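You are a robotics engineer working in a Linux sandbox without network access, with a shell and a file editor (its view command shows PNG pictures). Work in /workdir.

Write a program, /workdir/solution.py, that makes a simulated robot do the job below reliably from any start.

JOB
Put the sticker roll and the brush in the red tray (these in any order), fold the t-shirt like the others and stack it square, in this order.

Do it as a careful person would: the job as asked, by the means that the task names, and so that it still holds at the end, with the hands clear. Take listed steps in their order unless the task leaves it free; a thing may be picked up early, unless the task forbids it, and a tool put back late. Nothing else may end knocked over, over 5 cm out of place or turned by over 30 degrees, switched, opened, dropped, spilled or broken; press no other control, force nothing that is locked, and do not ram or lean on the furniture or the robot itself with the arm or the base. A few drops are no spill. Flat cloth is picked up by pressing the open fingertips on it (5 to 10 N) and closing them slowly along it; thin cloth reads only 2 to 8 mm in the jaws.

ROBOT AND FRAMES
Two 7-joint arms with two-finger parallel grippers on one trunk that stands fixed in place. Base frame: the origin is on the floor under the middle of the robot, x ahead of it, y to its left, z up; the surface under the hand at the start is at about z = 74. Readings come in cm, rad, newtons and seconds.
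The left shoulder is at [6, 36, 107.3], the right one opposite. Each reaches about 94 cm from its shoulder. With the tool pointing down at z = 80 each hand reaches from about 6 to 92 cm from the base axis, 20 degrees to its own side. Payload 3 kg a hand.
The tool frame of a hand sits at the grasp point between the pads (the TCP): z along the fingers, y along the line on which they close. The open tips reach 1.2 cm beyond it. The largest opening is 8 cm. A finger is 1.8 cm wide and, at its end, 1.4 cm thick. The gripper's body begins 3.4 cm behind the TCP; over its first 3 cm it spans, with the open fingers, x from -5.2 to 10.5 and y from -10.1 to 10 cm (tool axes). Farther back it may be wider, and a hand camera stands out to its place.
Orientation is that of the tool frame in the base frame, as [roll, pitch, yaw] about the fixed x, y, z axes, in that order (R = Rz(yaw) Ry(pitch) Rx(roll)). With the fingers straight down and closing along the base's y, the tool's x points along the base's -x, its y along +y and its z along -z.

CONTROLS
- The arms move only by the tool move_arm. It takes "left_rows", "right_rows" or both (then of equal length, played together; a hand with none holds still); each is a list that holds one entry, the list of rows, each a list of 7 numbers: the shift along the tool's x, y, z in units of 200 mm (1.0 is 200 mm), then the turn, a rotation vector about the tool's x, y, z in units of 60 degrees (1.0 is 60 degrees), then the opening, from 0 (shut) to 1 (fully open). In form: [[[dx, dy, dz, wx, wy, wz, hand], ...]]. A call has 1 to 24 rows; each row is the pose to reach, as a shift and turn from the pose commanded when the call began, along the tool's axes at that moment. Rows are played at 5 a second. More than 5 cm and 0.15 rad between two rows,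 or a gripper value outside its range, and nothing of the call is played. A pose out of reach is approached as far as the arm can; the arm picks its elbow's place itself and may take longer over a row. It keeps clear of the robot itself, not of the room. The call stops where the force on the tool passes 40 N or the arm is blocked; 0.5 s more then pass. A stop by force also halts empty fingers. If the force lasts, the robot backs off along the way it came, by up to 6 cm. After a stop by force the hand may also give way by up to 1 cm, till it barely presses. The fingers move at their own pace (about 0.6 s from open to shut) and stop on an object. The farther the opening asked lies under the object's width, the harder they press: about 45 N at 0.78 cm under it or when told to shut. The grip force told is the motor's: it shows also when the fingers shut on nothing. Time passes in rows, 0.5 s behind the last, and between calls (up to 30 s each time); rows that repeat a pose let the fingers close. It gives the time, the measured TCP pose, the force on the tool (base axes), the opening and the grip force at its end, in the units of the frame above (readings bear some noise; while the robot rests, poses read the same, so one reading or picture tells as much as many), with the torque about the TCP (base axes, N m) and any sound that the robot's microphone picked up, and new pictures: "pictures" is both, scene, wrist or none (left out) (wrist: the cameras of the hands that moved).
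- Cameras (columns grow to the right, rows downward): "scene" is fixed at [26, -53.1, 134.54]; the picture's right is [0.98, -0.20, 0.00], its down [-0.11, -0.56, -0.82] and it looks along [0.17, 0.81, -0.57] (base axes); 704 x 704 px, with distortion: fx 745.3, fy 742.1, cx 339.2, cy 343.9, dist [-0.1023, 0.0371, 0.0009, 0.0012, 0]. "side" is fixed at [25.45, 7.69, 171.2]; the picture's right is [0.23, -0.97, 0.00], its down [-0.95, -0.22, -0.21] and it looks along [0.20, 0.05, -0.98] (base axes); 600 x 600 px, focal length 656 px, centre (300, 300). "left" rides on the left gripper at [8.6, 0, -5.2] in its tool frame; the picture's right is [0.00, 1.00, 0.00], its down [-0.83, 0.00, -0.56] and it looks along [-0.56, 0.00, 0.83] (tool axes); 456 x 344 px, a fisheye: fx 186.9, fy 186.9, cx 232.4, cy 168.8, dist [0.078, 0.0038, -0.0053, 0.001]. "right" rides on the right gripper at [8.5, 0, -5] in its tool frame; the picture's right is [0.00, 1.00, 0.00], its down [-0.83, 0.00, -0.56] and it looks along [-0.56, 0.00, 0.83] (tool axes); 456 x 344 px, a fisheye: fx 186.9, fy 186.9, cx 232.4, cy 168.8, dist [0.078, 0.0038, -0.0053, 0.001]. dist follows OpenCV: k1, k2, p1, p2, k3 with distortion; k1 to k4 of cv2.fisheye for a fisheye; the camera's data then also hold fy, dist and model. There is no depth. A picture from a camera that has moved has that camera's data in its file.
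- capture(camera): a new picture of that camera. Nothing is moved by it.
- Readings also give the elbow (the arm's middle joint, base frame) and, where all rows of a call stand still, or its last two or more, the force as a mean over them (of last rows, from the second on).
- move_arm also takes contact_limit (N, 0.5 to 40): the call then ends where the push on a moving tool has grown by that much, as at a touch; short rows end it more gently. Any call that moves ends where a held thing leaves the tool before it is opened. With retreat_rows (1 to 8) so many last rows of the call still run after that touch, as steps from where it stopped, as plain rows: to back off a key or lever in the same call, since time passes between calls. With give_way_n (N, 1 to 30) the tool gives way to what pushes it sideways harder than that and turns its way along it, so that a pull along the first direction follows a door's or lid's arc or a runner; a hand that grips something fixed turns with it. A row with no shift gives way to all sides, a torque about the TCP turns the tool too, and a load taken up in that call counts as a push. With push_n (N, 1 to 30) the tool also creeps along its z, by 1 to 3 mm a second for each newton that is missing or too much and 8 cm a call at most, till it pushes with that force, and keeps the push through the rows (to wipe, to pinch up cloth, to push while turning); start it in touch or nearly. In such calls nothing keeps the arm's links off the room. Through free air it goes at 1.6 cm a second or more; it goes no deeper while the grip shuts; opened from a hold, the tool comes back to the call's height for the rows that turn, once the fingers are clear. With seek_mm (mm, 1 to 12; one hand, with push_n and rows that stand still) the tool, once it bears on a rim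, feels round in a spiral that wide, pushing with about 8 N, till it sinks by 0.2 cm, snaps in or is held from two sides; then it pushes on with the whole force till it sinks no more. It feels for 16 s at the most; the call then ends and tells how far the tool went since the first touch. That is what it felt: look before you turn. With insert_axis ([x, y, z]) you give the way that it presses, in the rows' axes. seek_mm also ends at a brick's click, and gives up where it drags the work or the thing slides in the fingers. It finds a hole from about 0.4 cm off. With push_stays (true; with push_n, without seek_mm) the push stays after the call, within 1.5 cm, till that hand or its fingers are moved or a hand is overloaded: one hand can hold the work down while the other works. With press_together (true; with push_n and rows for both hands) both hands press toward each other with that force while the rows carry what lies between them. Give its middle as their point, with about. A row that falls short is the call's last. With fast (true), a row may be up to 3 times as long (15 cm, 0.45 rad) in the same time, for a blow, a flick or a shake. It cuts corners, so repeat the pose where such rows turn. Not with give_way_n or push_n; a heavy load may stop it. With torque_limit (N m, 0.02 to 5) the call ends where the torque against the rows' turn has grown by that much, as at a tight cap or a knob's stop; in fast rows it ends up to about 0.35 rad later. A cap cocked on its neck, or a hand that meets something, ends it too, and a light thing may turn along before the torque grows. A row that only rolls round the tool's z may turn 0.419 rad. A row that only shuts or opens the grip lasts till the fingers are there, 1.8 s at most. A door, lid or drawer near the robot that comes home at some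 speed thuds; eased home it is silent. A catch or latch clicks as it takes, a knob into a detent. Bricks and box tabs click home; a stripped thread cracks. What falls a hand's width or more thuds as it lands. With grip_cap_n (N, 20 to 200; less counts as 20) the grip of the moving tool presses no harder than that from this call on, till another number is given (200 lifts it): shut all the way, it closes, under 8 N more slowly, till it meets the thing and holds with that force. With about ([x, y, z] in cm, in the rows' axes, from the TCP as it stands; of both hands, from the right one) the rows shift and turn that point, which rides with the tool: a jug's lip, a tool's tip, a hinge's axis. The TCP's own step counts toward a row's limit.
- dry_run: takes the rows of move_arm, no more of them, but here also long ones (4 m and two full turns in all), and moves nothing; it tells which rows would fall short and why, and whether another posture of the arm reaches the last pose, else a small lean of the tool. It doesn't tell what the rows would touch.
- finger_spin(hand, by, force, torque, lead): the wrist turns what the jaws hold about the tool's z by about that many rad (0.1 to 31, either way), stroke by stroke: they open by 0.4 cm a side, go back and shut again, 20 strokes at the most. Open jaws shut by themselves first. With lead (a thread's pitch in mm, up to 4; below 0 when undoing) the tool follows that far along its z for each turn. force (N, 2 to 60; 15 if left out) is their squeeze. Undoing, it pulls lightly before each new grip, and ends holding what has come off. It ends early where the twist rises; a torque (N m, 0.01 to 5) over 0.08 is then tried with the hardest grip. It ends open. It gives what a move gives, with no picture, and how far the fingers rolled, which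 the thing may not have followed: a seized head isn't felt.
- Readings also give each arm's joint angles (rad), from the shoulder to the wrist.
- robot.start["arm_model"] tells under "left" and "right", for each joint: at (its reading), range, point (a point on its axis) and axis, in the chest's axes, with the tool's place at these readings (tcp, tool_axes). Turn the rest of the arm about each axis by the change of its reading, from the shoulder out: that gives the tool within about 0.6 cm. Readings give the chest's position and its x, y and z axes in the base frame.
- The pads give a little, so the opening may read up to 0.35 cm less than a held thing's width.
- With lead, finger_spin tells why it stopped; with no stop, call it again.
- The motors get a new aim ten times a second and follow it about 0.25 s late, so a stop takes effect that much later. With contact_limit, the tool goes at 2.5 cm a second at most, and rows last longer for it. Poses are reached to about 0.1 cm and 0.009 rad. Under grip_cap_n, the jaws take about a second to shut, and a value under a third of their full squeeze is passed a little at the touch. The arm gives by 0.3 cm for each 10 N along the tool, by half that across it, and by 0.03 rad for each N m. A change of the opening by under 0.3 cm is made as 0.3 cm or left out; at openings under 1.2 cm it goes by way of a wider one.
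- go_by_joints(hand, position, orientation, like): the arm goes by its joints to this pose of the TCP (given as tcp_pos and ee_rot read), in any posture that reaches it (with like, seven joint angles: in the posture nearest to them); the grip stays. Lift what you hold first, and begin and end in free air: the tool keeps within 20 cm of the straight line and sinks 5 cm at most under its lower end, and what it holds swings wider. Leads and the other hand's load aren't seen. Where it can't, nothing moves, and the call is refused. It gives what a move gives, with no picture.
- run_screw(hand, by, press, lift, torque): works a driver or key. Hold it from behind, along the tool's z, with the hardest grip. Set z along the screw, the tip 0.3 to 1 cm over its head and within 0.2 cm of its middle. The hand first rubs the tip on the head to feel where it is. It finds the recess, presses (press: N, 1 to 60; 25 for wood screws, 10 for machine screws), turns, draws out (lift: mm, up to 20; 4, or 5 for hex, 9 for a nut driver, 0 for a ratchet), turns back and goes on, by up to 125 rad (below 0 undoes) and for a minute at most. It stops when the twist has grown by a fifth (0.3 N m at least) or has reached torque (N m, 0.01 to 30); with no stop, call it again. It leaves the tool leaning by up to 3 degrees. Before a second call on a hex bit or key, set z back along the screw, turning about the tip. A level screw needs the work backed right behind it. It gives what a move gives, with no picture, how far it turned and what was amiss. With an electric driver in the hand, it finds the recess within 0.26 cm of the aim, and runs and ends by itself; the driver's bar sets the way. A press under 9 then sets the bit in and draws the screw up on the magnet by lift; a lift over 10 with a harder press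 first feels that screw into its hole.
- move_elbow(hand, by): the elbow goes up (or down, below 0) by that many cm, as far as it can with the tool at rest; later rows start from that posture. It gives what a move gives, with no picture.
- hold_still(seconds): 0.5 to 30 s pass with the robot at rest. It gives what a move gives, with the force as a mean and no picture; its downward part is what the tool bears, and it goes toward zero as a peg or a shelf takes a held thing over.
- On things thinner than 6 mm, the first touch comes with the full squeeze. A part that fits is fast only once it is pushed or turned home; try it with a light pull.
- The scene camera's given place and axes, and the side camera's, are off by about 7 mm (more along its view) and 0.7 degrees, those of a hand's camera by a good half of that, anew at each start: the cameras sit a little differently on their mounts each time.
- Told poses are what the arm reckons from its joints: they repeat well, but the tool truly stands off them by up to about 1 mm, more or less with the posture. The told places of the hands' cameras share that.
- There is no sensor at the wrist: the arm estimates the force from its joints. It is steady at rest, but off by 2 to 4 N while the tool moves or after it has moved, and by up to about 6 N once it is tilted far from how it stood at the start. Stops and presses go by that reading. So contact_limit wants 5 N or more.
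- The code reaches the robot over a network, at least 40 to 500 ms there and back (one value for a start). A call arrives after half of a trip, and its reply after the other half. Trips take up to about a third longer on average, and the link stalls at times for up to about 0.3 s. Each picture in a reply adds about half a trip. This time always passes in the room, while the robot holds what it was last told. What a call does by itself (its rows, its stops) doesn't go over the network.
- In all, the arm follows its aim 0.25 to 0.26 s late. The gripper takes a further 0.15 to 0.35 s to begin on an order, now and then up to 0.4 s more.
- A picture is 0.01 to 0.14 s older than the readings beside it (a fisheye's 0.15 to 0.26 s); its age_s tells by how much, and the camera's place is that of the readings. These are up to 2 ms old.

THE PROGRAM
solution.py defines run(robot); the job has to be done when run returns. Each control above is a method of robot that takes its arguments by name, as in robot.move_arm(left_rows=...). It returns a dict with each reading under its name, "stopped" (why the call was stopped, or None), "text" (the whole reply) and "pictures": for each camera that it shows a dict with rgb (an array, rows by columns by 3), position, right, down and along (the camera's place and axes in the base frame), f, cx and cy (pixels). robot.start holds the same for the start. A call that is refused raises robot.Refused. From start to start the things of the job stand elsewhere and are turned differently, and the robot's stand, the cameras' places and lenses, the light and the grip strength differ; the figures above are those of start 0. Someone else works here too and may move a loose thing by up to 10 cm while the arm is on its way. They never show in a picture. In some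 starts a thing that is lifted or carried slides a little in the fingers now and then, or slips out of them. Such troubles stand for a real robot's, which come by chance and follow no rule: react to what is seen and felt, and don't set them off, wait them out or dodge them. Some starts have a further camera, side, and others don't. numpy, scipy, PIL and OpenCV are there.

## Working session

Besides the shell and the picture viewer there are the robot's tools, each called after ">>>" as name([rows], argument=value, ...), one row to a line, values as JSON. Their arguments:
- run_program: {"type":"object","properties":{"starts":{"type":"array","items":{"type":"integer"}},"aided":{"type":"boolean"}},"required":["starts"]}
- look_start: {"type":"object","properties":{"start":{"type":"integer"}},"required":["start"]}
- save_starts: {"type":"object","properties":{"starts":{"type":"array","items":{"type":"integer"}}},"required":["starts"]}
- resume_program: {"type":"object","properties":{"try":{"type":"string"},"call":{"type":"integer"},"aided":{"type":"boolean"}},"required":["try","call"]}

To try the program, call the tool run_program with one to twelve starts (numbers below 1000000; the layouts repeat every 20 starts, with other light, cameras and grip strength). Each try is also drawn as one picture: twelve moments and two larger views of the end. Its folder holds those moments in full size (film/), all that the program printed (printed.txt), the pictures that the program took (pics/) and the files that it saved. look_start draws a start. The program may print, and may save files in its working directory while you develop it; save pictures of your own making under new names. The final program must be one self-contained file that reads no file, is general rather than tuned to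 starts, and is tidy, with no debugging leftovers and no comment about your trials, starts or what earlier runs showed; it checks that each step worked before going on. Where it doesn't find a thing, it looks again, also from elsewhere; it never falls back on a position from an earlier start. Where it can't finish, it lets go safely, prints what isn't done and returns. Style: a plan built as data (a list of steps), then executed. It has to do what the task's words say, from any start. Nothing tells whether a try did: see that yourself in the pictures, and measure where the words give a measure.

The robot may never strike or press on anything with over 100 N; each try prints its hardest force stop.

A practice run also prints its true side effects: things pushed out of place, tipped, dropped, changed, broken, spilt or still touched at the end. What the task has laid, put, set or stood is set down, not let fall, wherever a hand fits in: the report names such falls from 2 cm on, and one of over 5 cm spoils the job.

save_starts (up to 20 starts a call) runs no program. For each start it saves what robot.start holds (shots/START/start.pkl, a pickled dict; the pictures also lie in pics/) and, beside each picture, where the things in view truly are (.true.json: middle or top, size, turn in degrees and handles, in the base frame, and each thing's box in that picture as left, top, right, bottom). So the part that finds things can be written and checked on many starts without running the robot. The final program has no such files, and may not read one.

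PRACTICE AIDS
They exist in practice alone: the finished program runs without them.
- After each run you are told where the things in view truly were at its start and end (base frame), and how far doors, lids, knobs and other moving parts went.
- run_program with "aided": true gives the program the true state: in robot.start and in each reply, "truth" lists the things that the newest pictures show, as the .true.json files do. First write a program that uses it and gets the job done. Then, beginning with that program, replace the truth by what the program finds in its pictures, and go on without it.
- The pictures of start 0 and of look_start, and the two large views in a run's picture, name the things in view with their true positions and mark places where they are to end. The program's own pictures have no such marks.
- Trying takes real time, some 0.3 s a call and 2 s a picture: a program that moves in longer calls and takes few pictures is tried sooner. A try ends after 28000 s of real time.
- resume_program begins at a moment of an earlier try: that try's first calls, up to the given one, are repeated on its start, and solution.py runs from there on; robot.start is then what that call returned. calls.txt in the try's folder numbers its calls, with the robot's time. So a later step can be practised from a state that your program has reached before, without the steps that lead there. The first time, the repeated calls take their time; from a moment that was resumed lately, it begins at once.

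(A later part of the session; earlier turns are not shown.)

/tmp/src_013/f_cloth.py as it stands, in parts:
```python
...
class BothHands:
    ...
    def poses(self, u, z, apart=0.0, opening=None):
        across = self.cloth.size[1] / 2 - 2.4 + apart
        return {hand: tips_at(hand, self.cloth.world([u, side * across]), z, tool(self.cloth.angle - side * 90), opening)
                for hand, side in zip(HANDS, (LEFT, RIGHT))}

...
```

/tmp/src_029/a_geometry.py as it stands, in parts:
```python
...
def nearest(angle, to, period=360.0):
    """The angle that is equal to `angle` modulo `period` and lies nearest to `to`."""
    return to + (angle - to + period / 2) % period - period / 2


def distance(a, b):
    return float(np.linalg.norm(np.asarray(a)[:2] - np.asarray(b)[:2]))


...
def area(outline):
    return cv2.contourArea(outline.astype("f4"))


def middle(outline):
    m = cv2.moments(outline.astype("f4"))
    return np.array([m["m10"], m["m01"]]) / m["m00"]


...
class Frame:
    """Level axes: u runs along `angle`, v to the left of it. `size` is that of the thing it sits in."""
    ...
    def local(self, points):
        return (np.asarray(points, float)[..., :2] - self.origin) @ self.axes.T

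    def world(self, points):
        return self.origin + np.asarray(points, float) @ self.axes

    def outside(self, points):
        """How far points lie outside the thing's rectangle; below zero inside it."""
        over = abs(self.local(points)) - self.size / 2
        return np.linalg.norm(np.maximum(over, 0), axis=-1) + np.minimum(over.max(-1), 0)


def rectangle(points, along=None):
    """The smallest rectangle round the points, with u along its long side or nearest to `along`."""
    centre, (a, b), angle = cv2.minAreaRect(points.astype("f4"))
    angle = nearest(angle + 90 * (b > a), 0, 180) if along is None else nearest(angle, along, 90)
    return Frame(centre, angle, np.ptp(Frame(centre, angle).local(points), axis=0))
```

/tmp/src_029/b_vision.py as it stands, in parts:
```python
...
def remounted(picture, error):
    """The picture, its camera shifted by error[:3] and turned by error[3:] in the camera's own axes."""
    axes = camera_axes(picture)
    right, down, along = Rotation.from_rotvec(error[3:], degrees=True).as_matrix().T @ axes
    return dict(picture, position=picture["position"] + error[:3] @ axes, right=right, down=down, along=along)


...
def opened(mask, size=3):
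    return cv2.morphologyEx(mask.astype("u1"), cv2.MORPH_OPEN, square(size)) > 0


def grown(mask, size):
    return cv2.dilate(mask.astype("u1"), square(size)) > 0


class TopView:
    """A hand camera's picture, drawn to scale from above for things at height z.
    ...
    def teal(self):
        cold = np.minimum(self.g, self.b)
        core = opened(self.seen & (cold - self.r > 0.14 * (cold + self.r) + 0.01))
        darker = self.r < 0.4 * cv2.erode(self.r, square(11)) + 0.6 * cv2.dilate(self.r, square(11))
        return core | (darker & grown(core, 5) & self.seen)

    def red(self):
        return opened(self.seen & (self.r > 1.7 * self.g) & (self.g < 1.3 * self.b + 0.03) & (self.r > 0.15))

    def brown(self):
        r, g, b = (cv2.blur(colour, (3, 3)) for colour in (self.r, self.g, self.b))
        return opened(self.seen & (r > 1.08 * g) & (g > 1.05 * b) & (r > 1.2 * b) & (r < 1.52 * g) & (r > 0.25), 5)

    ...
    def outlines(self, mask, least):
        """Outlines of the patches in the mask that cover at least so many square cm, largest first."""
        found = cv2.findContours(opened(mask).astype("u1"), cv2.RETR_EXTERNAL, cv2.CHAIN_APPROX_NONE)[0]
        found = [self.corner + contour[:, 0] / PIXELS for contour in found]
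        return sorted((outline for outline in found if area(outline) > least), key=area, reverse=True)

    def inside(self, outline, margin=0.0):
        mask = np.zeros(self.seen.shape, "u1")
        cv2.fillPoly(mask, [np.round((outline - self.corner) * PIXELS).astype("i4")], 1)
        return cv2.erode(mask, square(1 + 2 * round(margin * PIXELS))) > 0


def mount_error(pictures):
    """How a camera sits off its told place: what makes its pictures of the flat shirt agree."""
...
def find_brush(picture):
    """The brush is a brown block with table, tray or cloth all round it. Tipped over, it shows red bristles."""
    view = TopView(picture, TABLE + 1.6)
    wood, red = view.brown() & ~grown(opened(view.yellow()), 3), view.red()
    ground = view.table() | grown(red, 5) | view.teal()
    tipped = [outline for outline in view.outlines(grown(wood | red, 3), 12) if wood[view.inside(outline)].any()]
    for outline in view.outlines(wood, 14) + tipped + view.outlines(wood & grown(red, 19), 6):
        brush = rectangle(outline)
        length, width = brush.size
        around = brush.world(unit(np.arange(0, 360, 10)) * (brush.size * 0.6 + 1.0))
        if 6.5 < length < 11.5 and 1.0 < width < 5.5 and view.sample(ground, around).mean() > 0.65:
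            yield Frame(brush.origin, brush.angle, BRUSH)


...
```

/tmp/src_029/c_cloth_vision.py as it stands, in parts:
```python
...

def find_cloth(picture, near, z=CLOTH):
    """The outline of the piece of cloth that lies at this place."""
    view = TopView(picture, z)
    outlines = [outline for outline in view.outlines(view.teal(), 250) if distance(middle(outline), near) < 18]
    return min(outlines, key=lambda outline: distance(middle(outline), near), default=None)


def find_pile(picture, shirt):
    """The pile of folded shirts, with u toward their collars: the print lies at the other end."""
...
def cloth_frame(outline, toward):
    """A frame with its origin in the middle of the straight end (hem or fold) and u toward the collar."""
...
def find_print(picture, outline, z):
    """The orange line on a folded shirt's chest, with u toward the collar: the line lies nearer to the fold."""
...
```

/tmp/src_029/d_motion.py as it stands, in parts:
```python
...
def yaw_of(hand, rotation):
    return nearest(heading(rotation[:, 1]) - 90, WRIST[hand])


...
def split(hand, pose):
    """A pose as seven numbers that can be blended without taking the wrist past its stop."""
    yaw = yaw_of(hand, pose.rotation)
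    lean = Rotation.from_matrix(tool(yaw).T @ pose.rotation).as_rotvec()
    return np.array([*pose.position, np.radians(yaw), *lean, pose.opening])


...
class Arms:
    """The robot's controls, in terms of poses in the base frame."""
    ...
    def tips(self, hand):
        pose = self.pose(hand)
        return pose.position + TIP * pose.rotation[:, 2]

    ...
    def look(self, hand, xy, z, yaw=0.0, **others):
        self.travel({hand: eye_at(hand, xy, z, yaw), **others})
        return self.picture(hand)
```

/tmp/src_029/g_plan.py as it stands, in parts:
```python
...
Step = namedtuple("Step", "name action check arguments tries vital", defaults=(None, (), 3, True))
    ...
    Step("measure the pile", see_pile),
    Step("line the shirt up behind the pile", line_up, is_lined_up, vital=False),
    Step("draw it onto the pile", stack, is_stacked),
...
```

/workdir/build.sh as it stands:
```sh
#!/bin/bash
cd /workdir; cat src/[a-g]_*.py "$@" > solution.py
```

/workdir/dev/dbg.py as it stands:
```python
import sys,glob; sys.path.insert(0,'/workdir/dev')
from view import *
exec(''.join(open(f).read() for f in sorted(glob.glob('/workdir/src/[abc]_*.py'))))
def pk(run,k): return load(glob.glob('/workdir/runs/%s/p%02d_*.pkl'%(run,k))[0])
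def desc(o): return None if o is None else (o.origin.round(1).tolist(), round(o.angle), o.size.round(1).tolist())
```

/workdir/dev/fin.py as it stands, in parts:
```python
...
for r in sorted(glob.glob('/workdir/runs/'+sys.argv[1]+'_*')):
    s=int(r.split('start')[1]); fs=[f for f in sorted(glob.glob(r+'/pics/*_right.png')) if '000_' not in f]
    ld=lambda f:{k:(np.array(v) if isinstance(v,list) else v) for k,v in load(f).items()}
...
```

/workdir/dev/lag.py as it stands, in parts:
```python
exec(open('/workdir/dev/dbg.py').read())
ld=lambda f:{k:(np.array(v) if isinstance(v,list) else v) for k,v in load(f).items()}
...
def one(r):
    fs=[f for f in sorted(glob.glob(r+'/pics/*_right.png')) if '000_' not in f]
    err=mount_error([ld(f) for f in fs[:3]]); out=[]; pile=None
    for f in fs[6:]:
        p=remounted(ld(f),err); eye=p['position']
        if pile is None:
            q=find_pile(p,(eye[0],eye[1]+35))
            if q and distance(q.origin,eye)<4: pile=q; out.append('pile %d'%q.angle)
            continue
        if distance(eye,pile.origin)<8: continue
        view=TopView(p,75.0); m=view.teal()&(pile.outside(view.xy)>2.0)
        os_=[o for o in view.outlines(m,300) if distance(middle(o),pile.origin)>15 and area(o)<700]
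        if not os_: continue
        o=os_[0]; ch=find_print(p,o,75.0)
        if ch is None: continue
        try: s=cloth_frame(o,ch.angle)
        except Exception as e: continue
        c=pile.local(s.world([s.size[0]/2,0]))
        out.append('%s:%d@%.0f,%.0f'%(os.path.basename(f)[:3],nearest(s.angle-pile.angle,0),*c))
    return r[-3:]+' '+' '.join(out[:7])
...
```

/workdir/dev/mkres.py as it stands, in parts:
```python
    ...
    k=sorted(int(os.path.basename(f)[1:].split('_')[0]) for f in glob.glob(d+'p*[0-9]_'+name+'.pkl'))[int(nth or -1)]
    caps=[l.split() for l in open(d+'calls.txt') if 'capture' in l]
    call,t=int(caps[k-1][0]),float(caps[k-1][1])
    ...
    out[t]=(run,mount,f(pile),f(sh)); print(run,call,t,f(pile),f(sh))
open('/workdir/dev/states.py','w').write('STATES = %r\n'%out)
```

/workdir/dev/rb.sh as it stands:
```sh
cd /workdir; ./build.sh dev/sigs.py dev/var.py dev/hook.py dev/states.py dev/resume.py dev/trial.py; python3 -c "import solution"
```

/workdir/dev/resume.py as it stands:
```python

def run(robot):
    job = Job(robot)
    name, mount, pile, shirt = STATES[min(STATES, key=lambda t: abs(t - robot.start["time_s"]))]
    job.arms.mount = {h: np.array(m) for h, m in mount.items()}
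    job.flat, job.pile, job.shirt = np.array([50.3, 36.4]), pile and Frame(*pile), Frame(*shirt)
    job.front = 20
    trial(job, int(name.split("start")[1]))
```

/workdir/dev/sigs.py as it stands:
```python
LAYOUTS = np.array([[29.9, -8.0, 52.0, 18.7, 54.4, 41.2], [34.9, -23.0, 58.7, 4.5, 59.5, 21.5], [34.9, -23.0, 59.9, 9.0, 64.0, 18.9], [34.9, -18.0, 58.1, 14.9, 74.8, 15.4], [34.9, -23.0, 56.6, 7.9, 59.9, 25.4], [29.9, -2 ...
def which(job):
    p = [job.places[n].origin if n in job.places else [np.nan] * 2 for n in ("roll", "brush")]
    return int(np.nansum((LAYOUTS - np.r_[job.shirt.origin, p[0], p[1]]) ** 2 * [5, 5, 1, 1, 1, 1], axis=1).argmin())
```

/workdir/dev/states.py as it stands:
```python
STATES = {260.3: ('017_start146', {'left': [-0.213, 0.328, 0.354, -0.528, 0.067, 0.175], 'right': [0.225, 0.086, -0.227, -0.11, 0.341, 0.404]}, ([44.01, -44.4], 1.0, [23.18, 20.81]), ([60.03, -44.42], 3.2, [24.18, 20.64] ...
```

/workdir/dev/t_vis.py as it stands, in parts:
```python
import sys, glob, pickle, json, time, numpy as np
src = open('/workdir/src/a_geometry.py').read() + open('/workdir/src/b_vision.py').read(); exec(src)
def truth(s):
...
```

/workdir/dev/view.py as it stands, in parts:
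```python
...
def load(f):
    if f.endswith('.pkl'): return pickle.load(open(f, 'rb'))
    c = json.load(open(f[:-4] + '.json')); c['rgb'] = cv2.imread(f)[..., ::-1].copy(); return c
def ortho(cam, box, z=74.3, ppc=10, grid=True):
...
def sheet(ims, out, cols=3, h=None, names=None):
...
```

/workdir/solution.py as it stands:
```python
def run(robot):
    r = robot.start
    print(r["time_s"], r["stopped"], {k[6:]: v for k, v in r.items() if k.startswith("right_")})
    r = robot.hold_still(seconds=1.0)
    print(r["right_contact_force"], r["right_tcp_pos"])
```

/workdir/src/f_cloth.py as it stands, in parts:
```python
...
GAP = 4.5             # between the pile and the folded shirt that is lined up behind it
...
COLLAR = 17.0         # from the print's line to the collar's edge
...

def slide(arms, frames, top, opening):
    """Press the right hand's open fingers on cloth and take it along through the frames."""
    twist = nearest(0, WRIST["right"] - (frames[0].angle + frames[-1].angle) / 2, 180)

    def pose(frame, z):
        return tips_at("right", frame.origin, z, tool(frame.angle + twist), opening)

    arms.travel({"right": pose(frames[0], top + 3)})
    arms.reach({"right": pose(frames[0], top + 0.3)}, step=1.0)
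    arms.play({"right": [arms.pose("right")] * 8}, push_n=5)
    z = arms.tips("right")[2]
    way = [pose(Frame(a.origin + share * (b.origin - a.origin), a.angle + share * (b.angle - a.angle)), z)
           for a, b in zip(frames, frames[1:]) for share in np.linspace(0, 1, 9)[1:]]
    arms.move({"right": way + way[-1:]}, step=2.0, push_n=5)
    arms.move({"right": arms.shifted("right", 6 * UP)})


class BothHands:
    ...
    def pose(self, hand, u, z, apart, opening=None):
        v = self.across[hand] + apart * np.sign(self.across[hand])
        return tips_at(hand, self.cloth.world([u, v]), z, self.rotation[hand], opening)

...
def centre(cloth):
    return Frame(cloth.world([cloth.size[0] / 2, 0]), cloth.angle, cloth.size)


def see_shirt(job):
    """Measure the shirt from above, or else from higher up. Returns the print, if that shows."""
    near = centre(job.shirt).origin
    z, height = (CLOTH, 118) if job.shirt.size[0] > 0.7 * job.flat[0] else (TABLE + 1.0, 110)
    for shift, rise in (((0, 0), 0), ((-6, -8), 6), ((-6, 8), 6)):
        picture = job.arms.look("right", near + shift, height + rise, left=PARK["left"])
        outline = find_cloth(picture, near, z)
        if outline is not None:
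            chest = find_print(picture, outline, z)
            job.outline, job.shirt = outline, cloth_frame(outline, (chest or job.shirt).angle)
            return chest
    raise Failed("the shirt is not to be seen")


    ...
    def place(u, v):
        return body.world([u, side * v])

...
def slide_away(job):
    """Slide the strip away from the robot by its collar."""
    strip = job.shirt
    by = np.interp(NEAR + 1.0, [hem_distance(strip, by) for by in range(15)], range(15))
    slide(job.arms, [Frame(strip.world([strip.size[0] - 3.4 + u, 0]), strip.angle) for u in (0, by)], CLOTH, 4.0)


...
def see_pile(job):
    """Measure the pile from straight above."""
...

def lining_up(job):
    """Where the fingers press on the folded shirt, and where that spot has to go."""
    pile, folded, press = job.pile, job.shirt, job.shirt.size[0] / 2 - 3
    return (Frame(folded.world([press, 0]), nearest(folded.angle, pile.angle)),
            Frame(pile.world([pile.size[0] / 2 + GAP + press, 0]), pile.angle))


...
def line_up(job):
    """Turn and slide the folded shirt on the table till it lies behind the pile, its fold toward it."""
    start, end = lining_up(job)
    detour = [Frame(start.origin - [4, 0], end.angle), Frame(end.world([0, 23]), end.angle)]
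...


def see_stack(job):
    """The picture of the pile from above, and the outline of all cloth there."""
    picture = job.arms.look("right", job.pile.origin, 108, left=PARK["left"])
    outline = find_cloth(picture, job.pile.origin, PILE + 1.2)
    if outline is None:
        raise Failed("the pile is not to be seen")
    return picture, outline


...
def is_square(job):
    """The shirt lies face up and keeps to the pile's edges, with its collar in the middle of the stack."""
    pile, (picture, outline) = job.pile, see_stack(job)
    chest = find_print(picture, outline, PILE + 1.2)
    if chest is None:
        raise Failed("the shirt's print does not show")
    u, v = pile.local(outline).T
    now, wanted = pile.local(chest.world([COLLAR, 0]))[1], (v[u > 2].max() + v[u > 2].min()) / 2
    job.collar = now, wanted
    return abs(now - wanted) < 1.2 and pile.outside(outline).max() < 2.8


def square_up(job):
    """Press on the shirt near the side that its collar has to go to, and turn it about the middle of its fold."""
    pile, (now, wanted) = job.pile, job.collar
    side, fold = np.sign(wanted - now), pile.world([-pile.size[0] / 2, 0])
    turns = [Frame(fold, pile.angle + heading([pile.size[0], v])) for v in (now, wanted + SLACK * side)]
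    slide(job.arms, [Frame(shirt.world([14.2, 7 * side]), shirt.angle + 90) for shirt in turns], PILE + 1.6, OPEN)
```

```bash
cd /workdir; cat > dev/mkres2.py <<'E'
# mkres2.py run:shirtpic[:pilepic] ... : states at the capture of that picture, from a plain run
exec(open('/workdir/dev/dbg.py').read())
ld=lambda f:{k:(np.array(v) if isinstance(v,list) else v) for k,v in load(f).items()}
out={}
for a in sys.argv[1:]:
    run,k,*kp=a.split(':'); d='/workdir/runs/'+run+'/'
    allf=[f for f in sorted(glob.glob(d+'pics/*.png')) if '000_' not in f]
    mount={h:mount_error([ld(f) for f in allf if h in os.path.basename(f)][:3]) for h in ('left','right')}
    get=lambda n:remounted(ld(d+'pics/%s_right.png'%n),mount['right'])
    caps=[l.split() for l in open(d+'calls.txt') if 'capture' in l]
    i=[os.path.basename(f)[:3] for f in allf].index(k); call,t=int(caps[i][0]),float(caps[i][1])
    c=get(k); pile=find_pile(get(kp[0]),(70,0)) if kp else None
    z=75 if kp else CLOTH
    o=find_cloth(c,np.array(c['position'][:2]),z); ch=find_print(c,o,z); sh=cloth_frame(o,ch.angle if ch else 0)
    f=lambda x: x and (x.origin.round(2).tolist(),round(x.angle,1),x.size.round(2).tolist())
    out[t]=(run,{h:m.round(3).tolist() for h,m in mount.items()},f(pile),f(sh)); print(run,call,t,f(pile),f(sh))
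open('/workdir/dev/states.py','w').write('STATES = %r\n'%out)
E
python3 dev/mkres2.py 030_start277:137:135 030_start279:155:152 030_start279:091
cat > dev/trial.py <<'E'

PUSH = 5
_p2 = Arms.play
def _verbose(self, poses, **o):
    if "push_n" in o: o["push_n"] = PUSH
    r = _p2(self, poses, **o)
    if "push_n" in o: print(self.reading["time_s"], len(poses["right"]), r and r[:30], "tips", self.tips("right").round(2), "yaw %.0f" % yaw_of("right", self.pose("right").rotation), self.reading["right_contact_force"], self.reading["right_wrist_torque"])
    return r
Arms.play = _verbose
def trial(job, start):
    if job.pile is None:
        slide_away(job); return
    line_up(job)
    job.arms.look("right", centre(job.shirt).origin, 110)
E
bash dev/rb.sh
```

```text
030_start277 109 239.5 ([57.17, -55.98], 24.4, [23.27, 20.83]) ([73.26, -11.96], -175.4, [24.3, 21.53])
030_start279 125 244.4 ([39.28, -52.89], 10.7, [23.16, 20.76]) ([73.61, -11.42], -178.3, [24.21, 21.09])
030_start279 72 134.6 None ([24.53, -12.75], 0.1, [49.83, 20.89])
```

>>> resume_program(try="030_start277", call=109)

```text
start 277: the program ran to its end; ended at 270 s after 11 calls; force stops 0; side effects: none; picture: runs/033_start277/film.png
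truly, at the start (base frame, cm): sticker roll middle [60.1, 15.4, 75.5], turned 63.0 degrees; red tray top [43.0, 23.0, 74.4], turned 90.0 degrees; brush middle [62.5, 25.3, 75.2], turned 26.0 degrees; teal t-shirt middle [60.9, -13.0, 74.2], its own corners (two of the hem, then the upper outer ends) [[34.9, -31.2, 74.2], [34.9, 5.2, 74.3], [73.6, 14.5, 74.3], [73.6, -40.4, 74.3]], the middle of its top edge [83.3, -13.0, 74.2], 100% lying open; red tray middle [43.0, 23.0, 75.5], turned -90.0 degrees
truly, at the end (base frame, cm): sticker roll middle [42.9, 20.4, 75.9], turned 43.0 degrees; red tray top [43.0, 23.0, 74.4], turned 90.0 degrees; brush middle [42.9, 26.1, 75.6], turned 0.0 degrees; teal t-shirt middle [81.2, -45.1, 75.2], its own corners (two of the hem, then the upper outer ends) [[87.1, -33.5, 74.4], [93.4, -41.1, 74.7], [82.7, -42.4, 74.9], [85.0, -51.1, 74.9]], the middle of its top edge [90.3, -37.3, 74.3], 28% lying open; red tray middle [43.0, 23.0, 75.5], turned -90.0 degrees; folded teal t-shirt middle [57.2, -55.8, 77.1], turned -66.0 degrees; folded teal t-shirt middle [57.9, -54.9, 75.0], turned -68.0 degrees; magazine file middle [89.0, -79.0, 89.5], turned -90.0 degrees
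253.1 8 None tips [ 64.2  -12.7   75.24] yaw 184 [-0.5, -0.8, 5.1] [0.23, 0.02, 0.06]
258.6 23 None tips [ 60.27 -12.75  75.12] yaw 31 [1.2, 0.8, 4.6] [-0.08, 0.01, 0.02]
264.4 24 None tips [ 79.68 -44.    75.1 ] yaw 24 [-2.0, 2.3, 4.7] [-0.27, -0.12, -0.1]
265.7 2 None tips [ 80.24 -45.61  75.13] yaw 24 [-0.2, 1.9, 4.5] [-0.25, 0.04, 0.02]
```

>>> resume_program(try="030_start279", call=125)

```text
start 279: the program ran to its end; ended at 272 s after 11 calls; force stops 1, the hardest at 40 N; side effects: none; picture: runs/034_start279/film.png
truly, at the start (base frame, cm): sticker roll middle [49.4, 16.4, 75.5], turned 40.0 degrees; red tray top [33.0, 23.0, 74.4], turned 90.0 degrees; brush middle [60.6, 23.4, 75.2], turned 156.0 degrees; teal t-shirt middle [50.9, -13.0, 74.2], its own corners (two of the hem, then the upper outer ends) [[24.9, -31.2, 74.2], [24.9, 5.2, 74.3], [63.6, 14.5, 74.3], [63.6, -40.5, 74.3]], the middle of its top edge [73.3, -13.0, 74.2], 100% lying open; box lid middle [81.0, 39.0, 84.2], turned -86.0 degrees; red tray middle [33.0, 23.0, 75.5], turned -90.0 degrees; shoe box middle [81.0, 39.0, 79.8], turned -86.0 degrees
truly, at the end (base frame, cm): sticker roll middle [33.0, 25.4, 75.9], turned 20.0 degrees; red tray top [33.0, 23.0, 74.4], turned 90.0 degrees; brush middle [33.1, 19.9, 75.6], turned -180.0 degrees; teal t-shirt middle [66.4, -46.5, 75.1], its own corners (two of the hem, then the upper outer ends) [[74.4, -36.5, 74.8], [79.3, -44.6, 74.6], [66.6, -40.3, 75.4], [70.9, -49.9, 75.2]], the middle of its top edge [76.3, -39.9, 74.5], 28% lying open; red tray middle [33.0, 23.0, 75.5], turned -90.0 degrees; magazine file middle [79.0, -79.0, 89.5], turned -90.0 degrees; box lid middle [81.0, 39.0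, 84.2], turned -86.0 degrees; folded teal t-shirt middle [39.2, -52.8, 77.1], turned -79.0 degrees; shoe box middle [81.0, 39.0, 79.8], turned -86.0 degrees; folded teal t-shirt middle [40.3, -51.6, 75.0], turned -82.0 degrees
256.6 8 None tips [ 64.5  -11.75  75.35] yaw 182 [0.1, -0.4, 4.4] [-0.02, 0.18, 0.17]
261.7 22 None tips [ 60.86 -11.68  75.15] yaw 25 [3.2, 0.3, 6.3] [0.04, 0.37, 0.05]
267.2 24 None tips [ 63.41 -45.38  75.11] yaw 11 [0.1, 2.3, 5.2] [-0.09, 0.18, -0.02]
268.4 3 None tips [ 64.12 -48.13  75.2 ] yaw 11 [2.5, 1.5, 3.3] [-0.05, 0.44, -0.04]
```

```bash
cd /workdir; sed -i 's/^PUSH = 5/PUSH = 8/' dev/trial.py; bash dev/rb.sh
```

```text
(no output)
```

>>> resume_program(try="030_start277", call=109)

```text
start 277: the program ran to its end; ended at 270 s after 11 calls; force stops 0; side effects: none; picture: runs/035_start277/film.png
truly, at the start (base frame, cm): sticker roll middle [60.1, 15.4, 75.5], turned 63.0 degrees; red tray top [43.0, 23.0, 74.4], turned 90.0 degrees; brush middle [62.5, 25.3, 75.2], turned 26.0 degrees; teal t-shirt middle [60.9, -13.0, 74.2], its own corners (two of the hem, then the upper outer ends) [[34.9, -31.2, 74.2], [34.9, 5.2, 74.3], [73.6, 14.5, 74.3], [73.6, -40.4, 74.3]], the middle of its top edge [83.3, -13.0, 74.2], 100% lying open; red tray middle [43.0, 23.0, 75.5], turned -90.0 degrees
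truly, at the end (base frame, cm): sticker roll middle [42.9, 20.4, 75.9], turned 43.0 degrees; red tray top [43.0, 23.0, 74.4], turned 90.0 degrees; brush middle [42.9, 26.1, 75.6], turned 0.0 degrees; teal t-shirt middle [81.8, -45.0, 75.2], its own corners (two of the hem, then the upper outer ends) [[89.6, -34.7, 74.3], [94.5, -43.2, 74.7], [83.8, -42.6, 74.9], [84.5, -51.5, 74.9]], the middle of its top edge [92.1, -38.9, 74.2], 28% lying open; red tray middle [43.0, 23.0, 75.5], turned -90.0 degrees; folded teal t-shirt middle [57.2, -55.8, 77.1], turned -66.0 degrees; folded teal t-shirt middle [57.9, -54.9, 75.0], turned -68.0 degrees; magazine file middle [89.0, -79.0, 89.5], turned -90.0 degrees
253.1 8 None tips [ 64.25 -12.69  75.09] yaw 185 [-1.1, 0.0, 6.8] [0.0, 0.06, 0.03]
258.6 23 None tips [ 60.44 -12.61  74.98] yaw 31 [0.5, -0.5, 8.5] [-0.2, -0.1, 0.09]
264.4 24 None tips [ 79.44 -44.3   75.04] yaw 24 [-1.2, 2.5, 7.1] [-0.33, -0.19, -0.09]
265.7 2 None tips [ 80.18 -45.56  75.02] yaw 24 [-2.7, 1.8, 8.0] [-0.35, -0.05, -0.02]
```

>>> resume_program(try="030_start279", call=125)

```text
start 279: the program ran to its end; ended at 273 s after 11 calls; force stops 0; side effects: none; picture: runs/036_start279/film.png
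truly, at the start (base frame, cm): sticker roll middle [49.4, 16.4, 75.5], turned 40.0 degrees; red tray top [33.0, 23.0, 74.4], turned 90.0 degrees; brush middle [60.6, 23.4, 75.2], turned 156.0 degrees; teal t-shirt middle [50.9, -13.0, 74.2], its own corners (two of the hem, then the upper outer ends) [[24.9, -31.2, 74.2], [24.9, 5.2, 74.3], [63.6, 14.5, 74.3], [63.6, -40.5, 74.3]], the middle of its top edge [73.3, -13.0, 74.2], 100% lying open; box lid middle [81.0, 39.0, 84.2], turned -86.0 degrees; red tray middle [33.0, 23.0, 75.5], turned -90.0 degrees; shoe box middle [81.0, 39.0, 79.8], turned -86.0 degrees
truly, at the end (base frame, cm): sticker roll middle [33.0, 25.4, 75.9], turned 20.0 degrees; red tray top [33.0, 23.0, 74.4], turned 90.0 degrees; brush middle [33.1, 19.9, 75.6], turned -180.0 degrees; teal t-shirt middle [66.2, -47.4, 75.1], its own corners (two of the hem, then the upper outer ends) [[76.3, -39.7, 74.6], [79.1, -48.7, 74.6], [67.9, -41.4, 75.4], [69.7, -51.8, 75.2]], the middle of its top edge [77.3, -43.5, 74.4], 28% lying open; red tray middle [33.0, 23.0, 75.5], turned -90.0 degrees; magazine file middle [79.0, -79.0, 89.5], turned -90.0 degrees; box lid middle [81.0, 39.0, 84.2], turned -86.0 degrees; folded teal t-shirt middle [39.2, -52.8, 77.1], turned -79.0 degrees; shoe box middle [81.0, 39.0, 79.8], turned -86.0 degrees; folded teal t-shirt middle [40.3, -51.6, 75.0], turned -82.0 degrees
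256.8 8 None tips [ 64.5  -11.67  75.11] yaw 182 [0.4, 0.0, 7.9] [0.01, 0.16, 0.04]
261.8 22 None tips [ 60.99 -11.66  75.  ] yaw 25 [0.7, -0.8, 9.5] [0.1, 0.1, 0.03]
267.3 24 None tips [ 63.22 -45.32  75.04] yaw 10 [1.4, 2.2, 7.6] [-0.24, 0.3, -0.14]
268.6 3 None tips [ 64.04 -48.26  75.03] yaw 11 [1.9, 3.8, 8.4] [-0.05, 0.3, -0.08]
```

>>> resume_program(try="030_start279", call=72)

```text
start 279: the program ran to its end; ended at 145 s after 5 calls; force stops 0; side effects: none; picture: runs/037_start279/film.png
truly, at the start (base frame, cm): sticker roll middle [49.4, 16.4, 75.5], turned 40.0 degrees; red tray top [33.0, 23.0, 74.4], turned 90.0 degrees; brush middle [60.6, 23.4, 75.2], turned 156.0 degrees; teal t-shirt middle [50.9, -13.0, 74.2], its own corners (two of the hem, then the upper outer ends) [[24.9, -31.2, 74.2], [24.9, 5.2, 74.3], [63.6, 14.5, 74.3], [63.6, -40.5, 74.3]], the middle of its top edge [73.3, -13.0, 74.2], 100% lying open; box lid middle [81.0, 39.0, 84.2], turned -86.0 degrees; red tray middle [33.0, 23.0, 75.5], turned -90.0 degrees; shoe box middle [81.0, 39.0, 79.8], turned -86.0 degrees
truly, at the end (base frame, cm): sticker roll middle [33.0, 25.4, 75.9], turned 20.0 degrees; red tray top [33.0, 23.0, 74.4], turned 90.0 degrees; brush middle [33.1, 19.9, 75.6], turned -180.0 degrees; teal t-shirt middle [60.6, -12.6, 74.6], its own corners (two of the hem, then the upper outer ends) [[35.3, -15.7, 75.8], [35.2, -9.4, 75.8], [73.1, -17.7, 74.7], [72.7, -7.3, 76.2]], the middle of its top edge [83.1, -12.7, 74.2], 54% lying open; red tray middle [33.0, 23.0, 75.5], turned -90.0 degrees; box lid middle [81.0, 39.0, 84.2], turned -86.0 degrees; shoe box middle [81.0, 39.0, 79.8], turned -86.0 degrees
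141.1 8 None tips [ 71.   -12.66  74.29] yaw -0 [0.3, -2.2, 7.9] [0.07, 0.13, -0.03]
143.5 9 None tips [ 81.25 -12.52  74.44] yaw 0 [-0.6, 0.2, 7.3] [0.11, 0.11, -0.16]
```

```bash
cd /workdir; cat > dev/lu.py <<'E'
exec(open('/workdir/dev/dbg.py').read()); exec(open('/workdir/dev/states.py').read())
ims=[];names=[]
for r in sys.argv[1:]:
    r=glob.glob('/workdir/runs/'+r+'*')[0]; st=[s for s in STATES.values() if s[0][-3:]==r[-3:] and s[2]][0]; pile=Frame(*st[2])
    p=load(sorted(glob.glob(r+'/p[0-9]*.pkl'))[-1]); view=TopView(p,75.0); gap=pile.outside(view.xy); m=view.teal(); m&=(gap>3.5)|opened(m&(gap>1),15)
    o=[o for o in view.outlines(m,300)][0]; ch=find_print(p,o,75.0); s=cloth_frame(o,ch.angle)
    print(r[-12:],'lag %.0f print %.0f'%(s.angle-pile.angle,ch.angle-pile.angle),s.size.round(1),'gap %.1f'%pile.outside(o).min())
    c=pile.world([22,0]); ims.append(ortho(p,(c[0]-25,c[0]+22,c[1]-20,c[1]+20),75,7,False)); names.append(r[-12:])
sheet(ims,'/workdir/v/a.jpg',4,None,names)
E
python3 dev/lu.py 033 035 034 036
```

```text
033_start277 lag 14 print 14 [24.1 21.7] gap 2.1
035_start277 lag 5 print 4 [23.9 21.7] gap 3.8
034_start279 lag 20 print 18 [24.5 21.1] gap 2.7
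036_start279 lag 5 print 5 [24.3 21.2] gap 3.7
```

View /workdir/v/a.jpg

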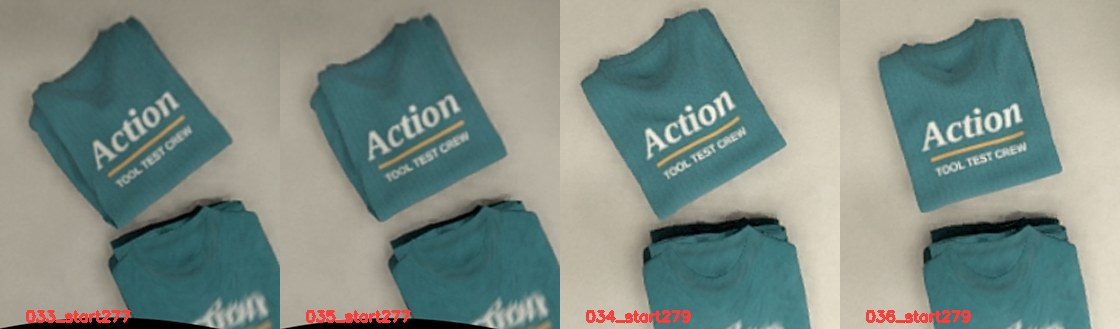

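```bash
cd /workdir; sed -i "s/    s=int(r.split('start')\[1\]); fs=/    s=int(r.split('start')[1])\n    if s not in true: continue\n    fs=/" dev/fin.py; python3 dev/fin.py 030 "272:41.7,-63.8,-89 273:46.2,-56.7,-81 274:43.6,-64.1,-94 276:50.5,-65.1,-64 278:52.2,-63.1,-97 286:44.1,-44.3,-89 290:57.0,-50.0,-90"
cat > dev/col.py <<'E'
exec(open('/workdir/dev/dbg.py').read())
ld=lambda f:{k:(np.array(v) if isinstance(v,list) else v) for k,v in load(f).items()}
for n in ('049','052','054','057','059','062'):
    p=ld('/workdir/runs/030_start275/pics/%s_left.png'%n); v=TopView(p,76.4)
    for o in v.outlines(v.red(),8):
        b=rectangle(o); ins=v.inside(o,0.5 if area(o)<100 else 2.5)
        if ins.any(): print(n,desc(b),'fill %.2f'%(area(o)/b.size.prod()),[np.percentile(c[ins],[5,50,95]).round(2).tolist() for c in (v.r,v.g,v.b)])
E
python3 dev/col.py
```

```text
272 beyond pile: collar 0.5 fold 0.8 left -0.2 right 0.6 | outline 25.4 x 21.8 turned -1.8 fill 0.91 | collar off -0.8 | creased 3
273 beyond pile: collar 1.3 fold -0.3 left 0.8 right -0.6 | outline 25.2 x 21.6 turned -1.2 fill 0.91 | collar off 0.4 | creased 10
274 beyond pile: collar 1.5 fold -0.7 left -0.1 right 0.2 | outline 25.1 x 21.6 turned 0.7 fill 0.91 | collar off -0.0 | creased 8
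276 beyond pile: collar 1.3 fold 0.3 left 1.7 right -0.4 | outline 25.3 x 22.4 turned 5.6 fill 0.89 | collar off 2.0 | creased 10
278 beyond pile: collar 0.7 fold 0.5 left 1.8 right -0.9 | outline 25.0 x 22.3 turned 3.3 fill 0.90 | collar off 2.1 | creased 14
286 beyond pile: collar 0.0 fold 0.2 left -0.2 right 0.5 | outline 24.4 x 21.5 turned -1.9 fill 0.93 | collar off -1.2 | creased 15
290 beyond pile: collar 0.2 fold 0.4 left 0.1 right 0.8 | outline 25.0 x 22.3 turned 0.0 fill 0.91 | collar off -0.6 | creased 12
049 ([32.9, 18.5], -90, [17.5, 12.3]) fill 0.97 [[0.86, 1.0, 1.06], [0.37, 0.42, 0.46], [0.39, 0.44, 0.48]]
052 ([32.8, 18.2], -90, [17.2, 12.3]) fill 0.98 [[0.79, 1.03, 1.09], [0.41, 0.48, 0.52], [0.45, 0.52, 0.57]]
052 ([49.7, 31.7], -62, [7.8, 2.7]) fill 0.91 [[0.52, 0.54, 0.56], [0.17, 0.19, 0.21], [0.21, 0.23, 0.26]]
054 ([32.9, 18.6], -90, [17.0, 12.2]) fill 0.99 [[0.91, 1.09, 1.14], [0.42, 0.48, 0.52], [0.45, 0.51, 0.57]]
054 ([49.7, 32.0], -61, [7.6, 2.7]) fill 0.90 [[0.6, 0.62, 0.63], [0.2, 0.22, 0.24], [0.24, 0.27, 0.29]]
057 ([32.9, 18.2], -90, [17.3, 12.2]) fill 0.95 [[1.05, 1.28, 1.34], [0.57, 0.63, 0.68], [0.63, 0.7, 0.75]]
057 ([49.8, 31.7], -62, [7.8, 2.7]) fill 0.91 [[0.57, 0.6, 0.63], [0.18, 0.2, 0.22], [0.23, 0.25, 0.28]]
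059 ([34.2, 18.7], -90, [17.2, 10.8]) fill 0.93 [[0.95, 1.06, 1.11], [0.37, 0.41, 0.45], [0.38, 0.42, 0.47]]
059 ([49.7, 32.1], -62, [7.8, 2.7]) fill 0.91 [[0.6, 0.63, 0.64], [0.23, 0.24, 0.26], [0.28, 0.3, 0.32]]
062 ([32.9, 18.3], -90, [17.3, 12.8]) fill 0.97 [[0.66, 1.05, 1.12], [0.32, 0.5, 0.54], [0.35, 0.54, 0.59]]
062 ([49.6, 31.8], -61, [7.8, 2.8]) fill 0.92 [[0.59, 0.61, 0.63], [0.19, 0.21, 0.23], [0.24, 0.27, 0.29]]
```

View /workdir/v/a.jpg

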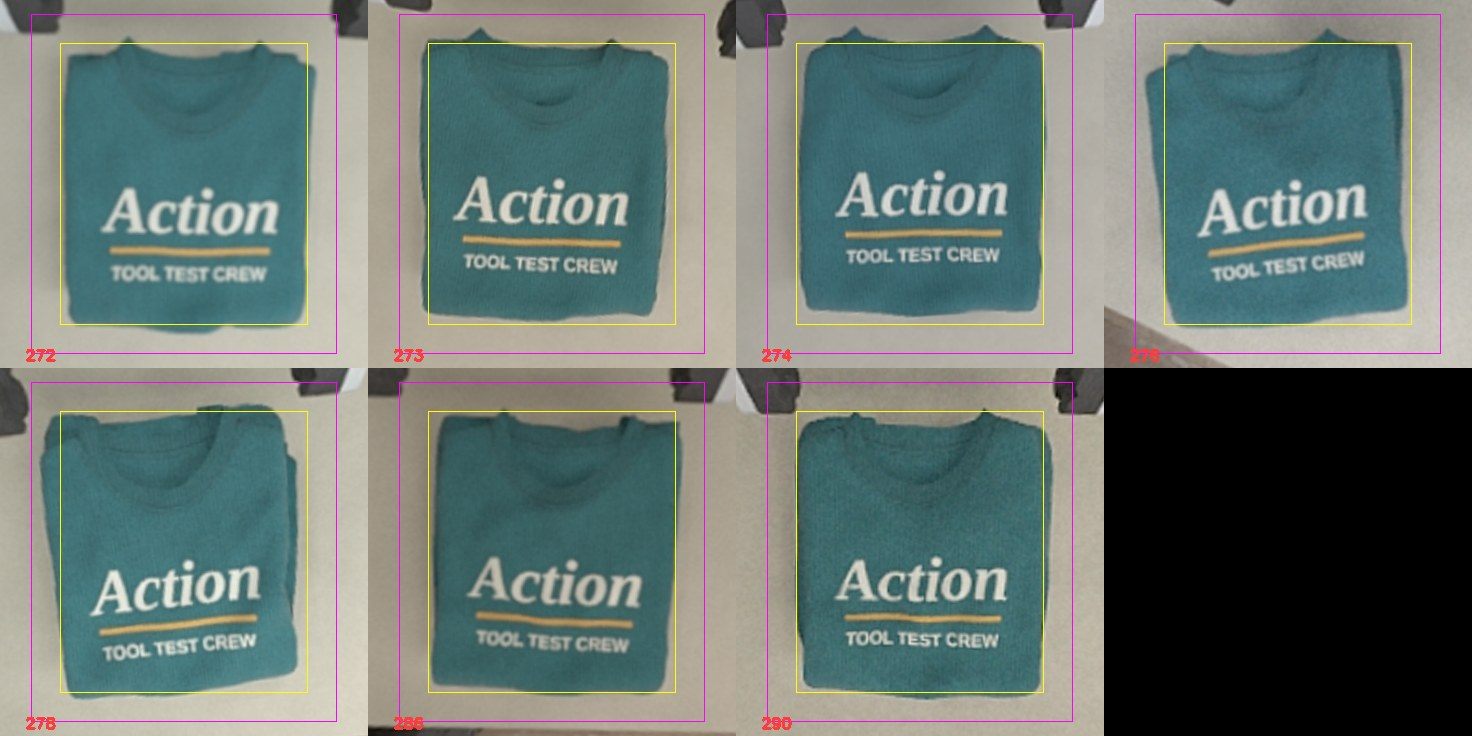

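```bash
cd /workdir; cp -r src dev/src_v1; python3 - <<'E'
def sub(f,a,b):
    s=open('/workdir/src/'+f).read(); assert s.count(a)==1,(f,a,s.count(a)); open('/workdir/src/'+f,'w').write(s.replace(a,b))
sub('b_vision.py','''    def brown(self):''','''    def crimson(self):
        r, g, b = (cv2.blur(colour, (5, 5)) for colour in (self.r, self.g, self.b))
        return opened(self.red() & (b > 1.14 * g) & (r < 0.8), 9)

    def brown(self):''')
sub('b_vision.py','''"""The brush is a brown block with table, tray or cloth all round it. Tipped over, it shows red bristles."""''',
'''"""The brush is a brown block with table, tray or cloth all round it. Tipped over, it shows crimson bristles."""''')
sub('b_vision.py','''    for outline in view.outlines(wood, 14) + tipped + view.outlines(wood & grown(red, 19), 6):
''','''    upturned = view.outlines(grown(view.crimson(), 3), 15)
    for outline in view.outlines(wood, 14) + tipped + upturned + view.outlines(wood & grown(red, 19), 6):
''')
sub('c_cloth_vision.py','''def find_cloth(picture, near, z=CLOTH):
    """The outline of the piece of cloth that lies at this place."""
    view = TopView(picture, z)
    outlines = [outline for outline in view.outlines(view.teal(), 250) if distance(middle(outline), near) < 18]
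''','''def find_cloth(picture, near, z=CLOTH, pile=None):
    """The outline of the piece of cloth that lies at this place. If the pile is given, that is left out of it."""
    view = TopView(picture, z)
    cloth = view.teal()
    if pile:
        gap = pile.outside(view.xy)
        cloth &= (gap > 3.5) | opened(cloth & (gap > 1.2), 15)
    outlines = [outline for outline in view.outlines(cloth, 250) if distance(middle(outline), near) < 18]
''')
sub('f_cloth.py','outline = find_cloth(picture, near, z)','outline = find_cloth(picture, near, z, job.pile)')
sub('f_cloth.py','def slide(arms, frames, top, opening):','def slide(arms, frames, top, opening, push=8):')
sub('f_cloth.py','''[arms.pose("right")] * 8}, push_n=5)''','''[arms.pose("right")] * 8}, push_n=push)''')
sub('f_cloth.py','step=2.0, push_n=5)','step=2.0, push_n=push)')
sub('f_cloth.py','''shirt.angle + 90) for shirt in turns], PILE + 1.6, OPEN)''','''shirt.angle + 90) for shirt in turns], PILE + 1.6, OPEN, 5)''')
s=open('/workdir/src/f_cloth.py').read()
a=s.index('def lining_up(job):'); b=s.index('def see_stack(job):')
s=s[:a]+'''def pressed_spot(folded):
    """Where the fingers press on a folded shirt to slide it."""
    return Frame(folded.world([folded.size[0] / 2 - 3, 0]), folded.angle)


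def slide_folded(job, places):
    """Slide the folded shirt on the table, its fold going through these places and ending up like the pile's."""
    angle, size = nearest(job.pile.angle, job.shirt.angle), job.shirt.size
    way = [job.shirt] + [Frame(place, angle, size) for place in places]
    slide(job.arms, [pressed_spot(folded) for folded in way], TABLE + 1.3, OPEN)
    job.shirt = way[-1]


def is_turned_round(job):
    see_shirt(job)
    return abs(nearest(job.shirt.angle - job.pile.angle, 0)) < 12


def turn_round(job):
    """Turn the folded shirt about its middle, where it has room, till its collar points like those on the pile."""
    slide_folded(job, [centre(job.shirt).origin - job.pile.axes[0] * job.shirt.size[0] / 2])


def behind_pile(job, aside=0.0):
    return job.pile.world([job.pile.size[0] / 2 + GAP, aside])


def is_lined_up(job):
    see_shirt(job)
    if job.pile.outside(job.outline).min() > 3.2:    # the pile can be measured only while nothing touches it
        see_pile(job)
    askew = abs(nearest(job.shirt.angle - job.pile.angle, 0))
    return askew < 4 and distance(job.shirt.origin, behind_pile(job)) < 1.5


def line_up(job):
    """Slide the folded shirt round the pile's corner till it lies behind the pile, its fold toward it."""
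    far = distance(job.shirt.origin, behind_pile(job)) > 23
    slide_folded(job, [behind_pile(job, 23)] * far + [behind_pile(job)])


'''+s[b:]
open('/workdir/src/f_cloth.py','w').write(s)
sub('f_cloth.py','''    now, wanted = pile.local(chest.world([COLLAR, 0]))[1], (v[u > 2].max() + v[u > 2].min()) / 2
    job.collar = now, wanted
    return abs(now - wanted) < 1.2 and''','''    now = pile.local(chest.world([COLLAR, 0]))[1]
    wanted = (v[u > 2].max() + v[u > 2].min() - now) / 2    # off the middle only to cover a lower half that shows
    job.collar = now, wanted
    return abs(now - wanted) < 1.4 and''')
sub('g_plan.py','''    Step("line the shirt up behind the pile",''','''    Step("turn the shirt like the pile", turn_round, is_turned_round, vital=False),
    Step("line it up behind the pile",''')
E
cat > dev/fp.py <<'E'
exec(open('/workdir/dev/dbg.py').read())
ld=lambda f:{k:(np.array(v) if isinstance(v,list) else v) for k,v in load(f).items()}
import multiprocessing as mp
def one(f):
    p=ld(f); v=TopView(p,TABLE+1.6); os_=v.outlines(grown(v.crimson(),3),10)
    return f[14:-9].replace('/pics',''),[desc(rectangle(o)) for o in os_]
fs=sorted(sum([glob.glob('/workdir/runs/'+a+'*/pics/*_left.png') for a in sys.argv[1:]],[]))
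fs=[f for f in fs if int(os.path.basename(f)[:3])<64]
with mp.Pool(2) as P:
    res=P.map(one,fs)
print(len(fs)); 
for n,d in res:
    if d: print(n,d)
E
timeout 500 python3 dev/fp.py 029 030 | head -50
```

```text
313
030_start275/052 [([50.0, 32.0], -63, [7.7, 2.8])]
030_start275/054 [([49.8, 32.4], -62, [7.5, 2.5])]
030_start275/057 [([50.1, 31.8], -62, [7.6, 2.7])]
030_start275/059 [([49.5, 32.5], -62, [7.9, 2.7])]
030_start275/062 [([49.7, 31.8], -63, [7.8, 2.6])]
```

```bash
cd /workdir; ./build.sh; python3 -c "import solution"; awk 'length>120' solution.py | head
```

```text
(no output)
```

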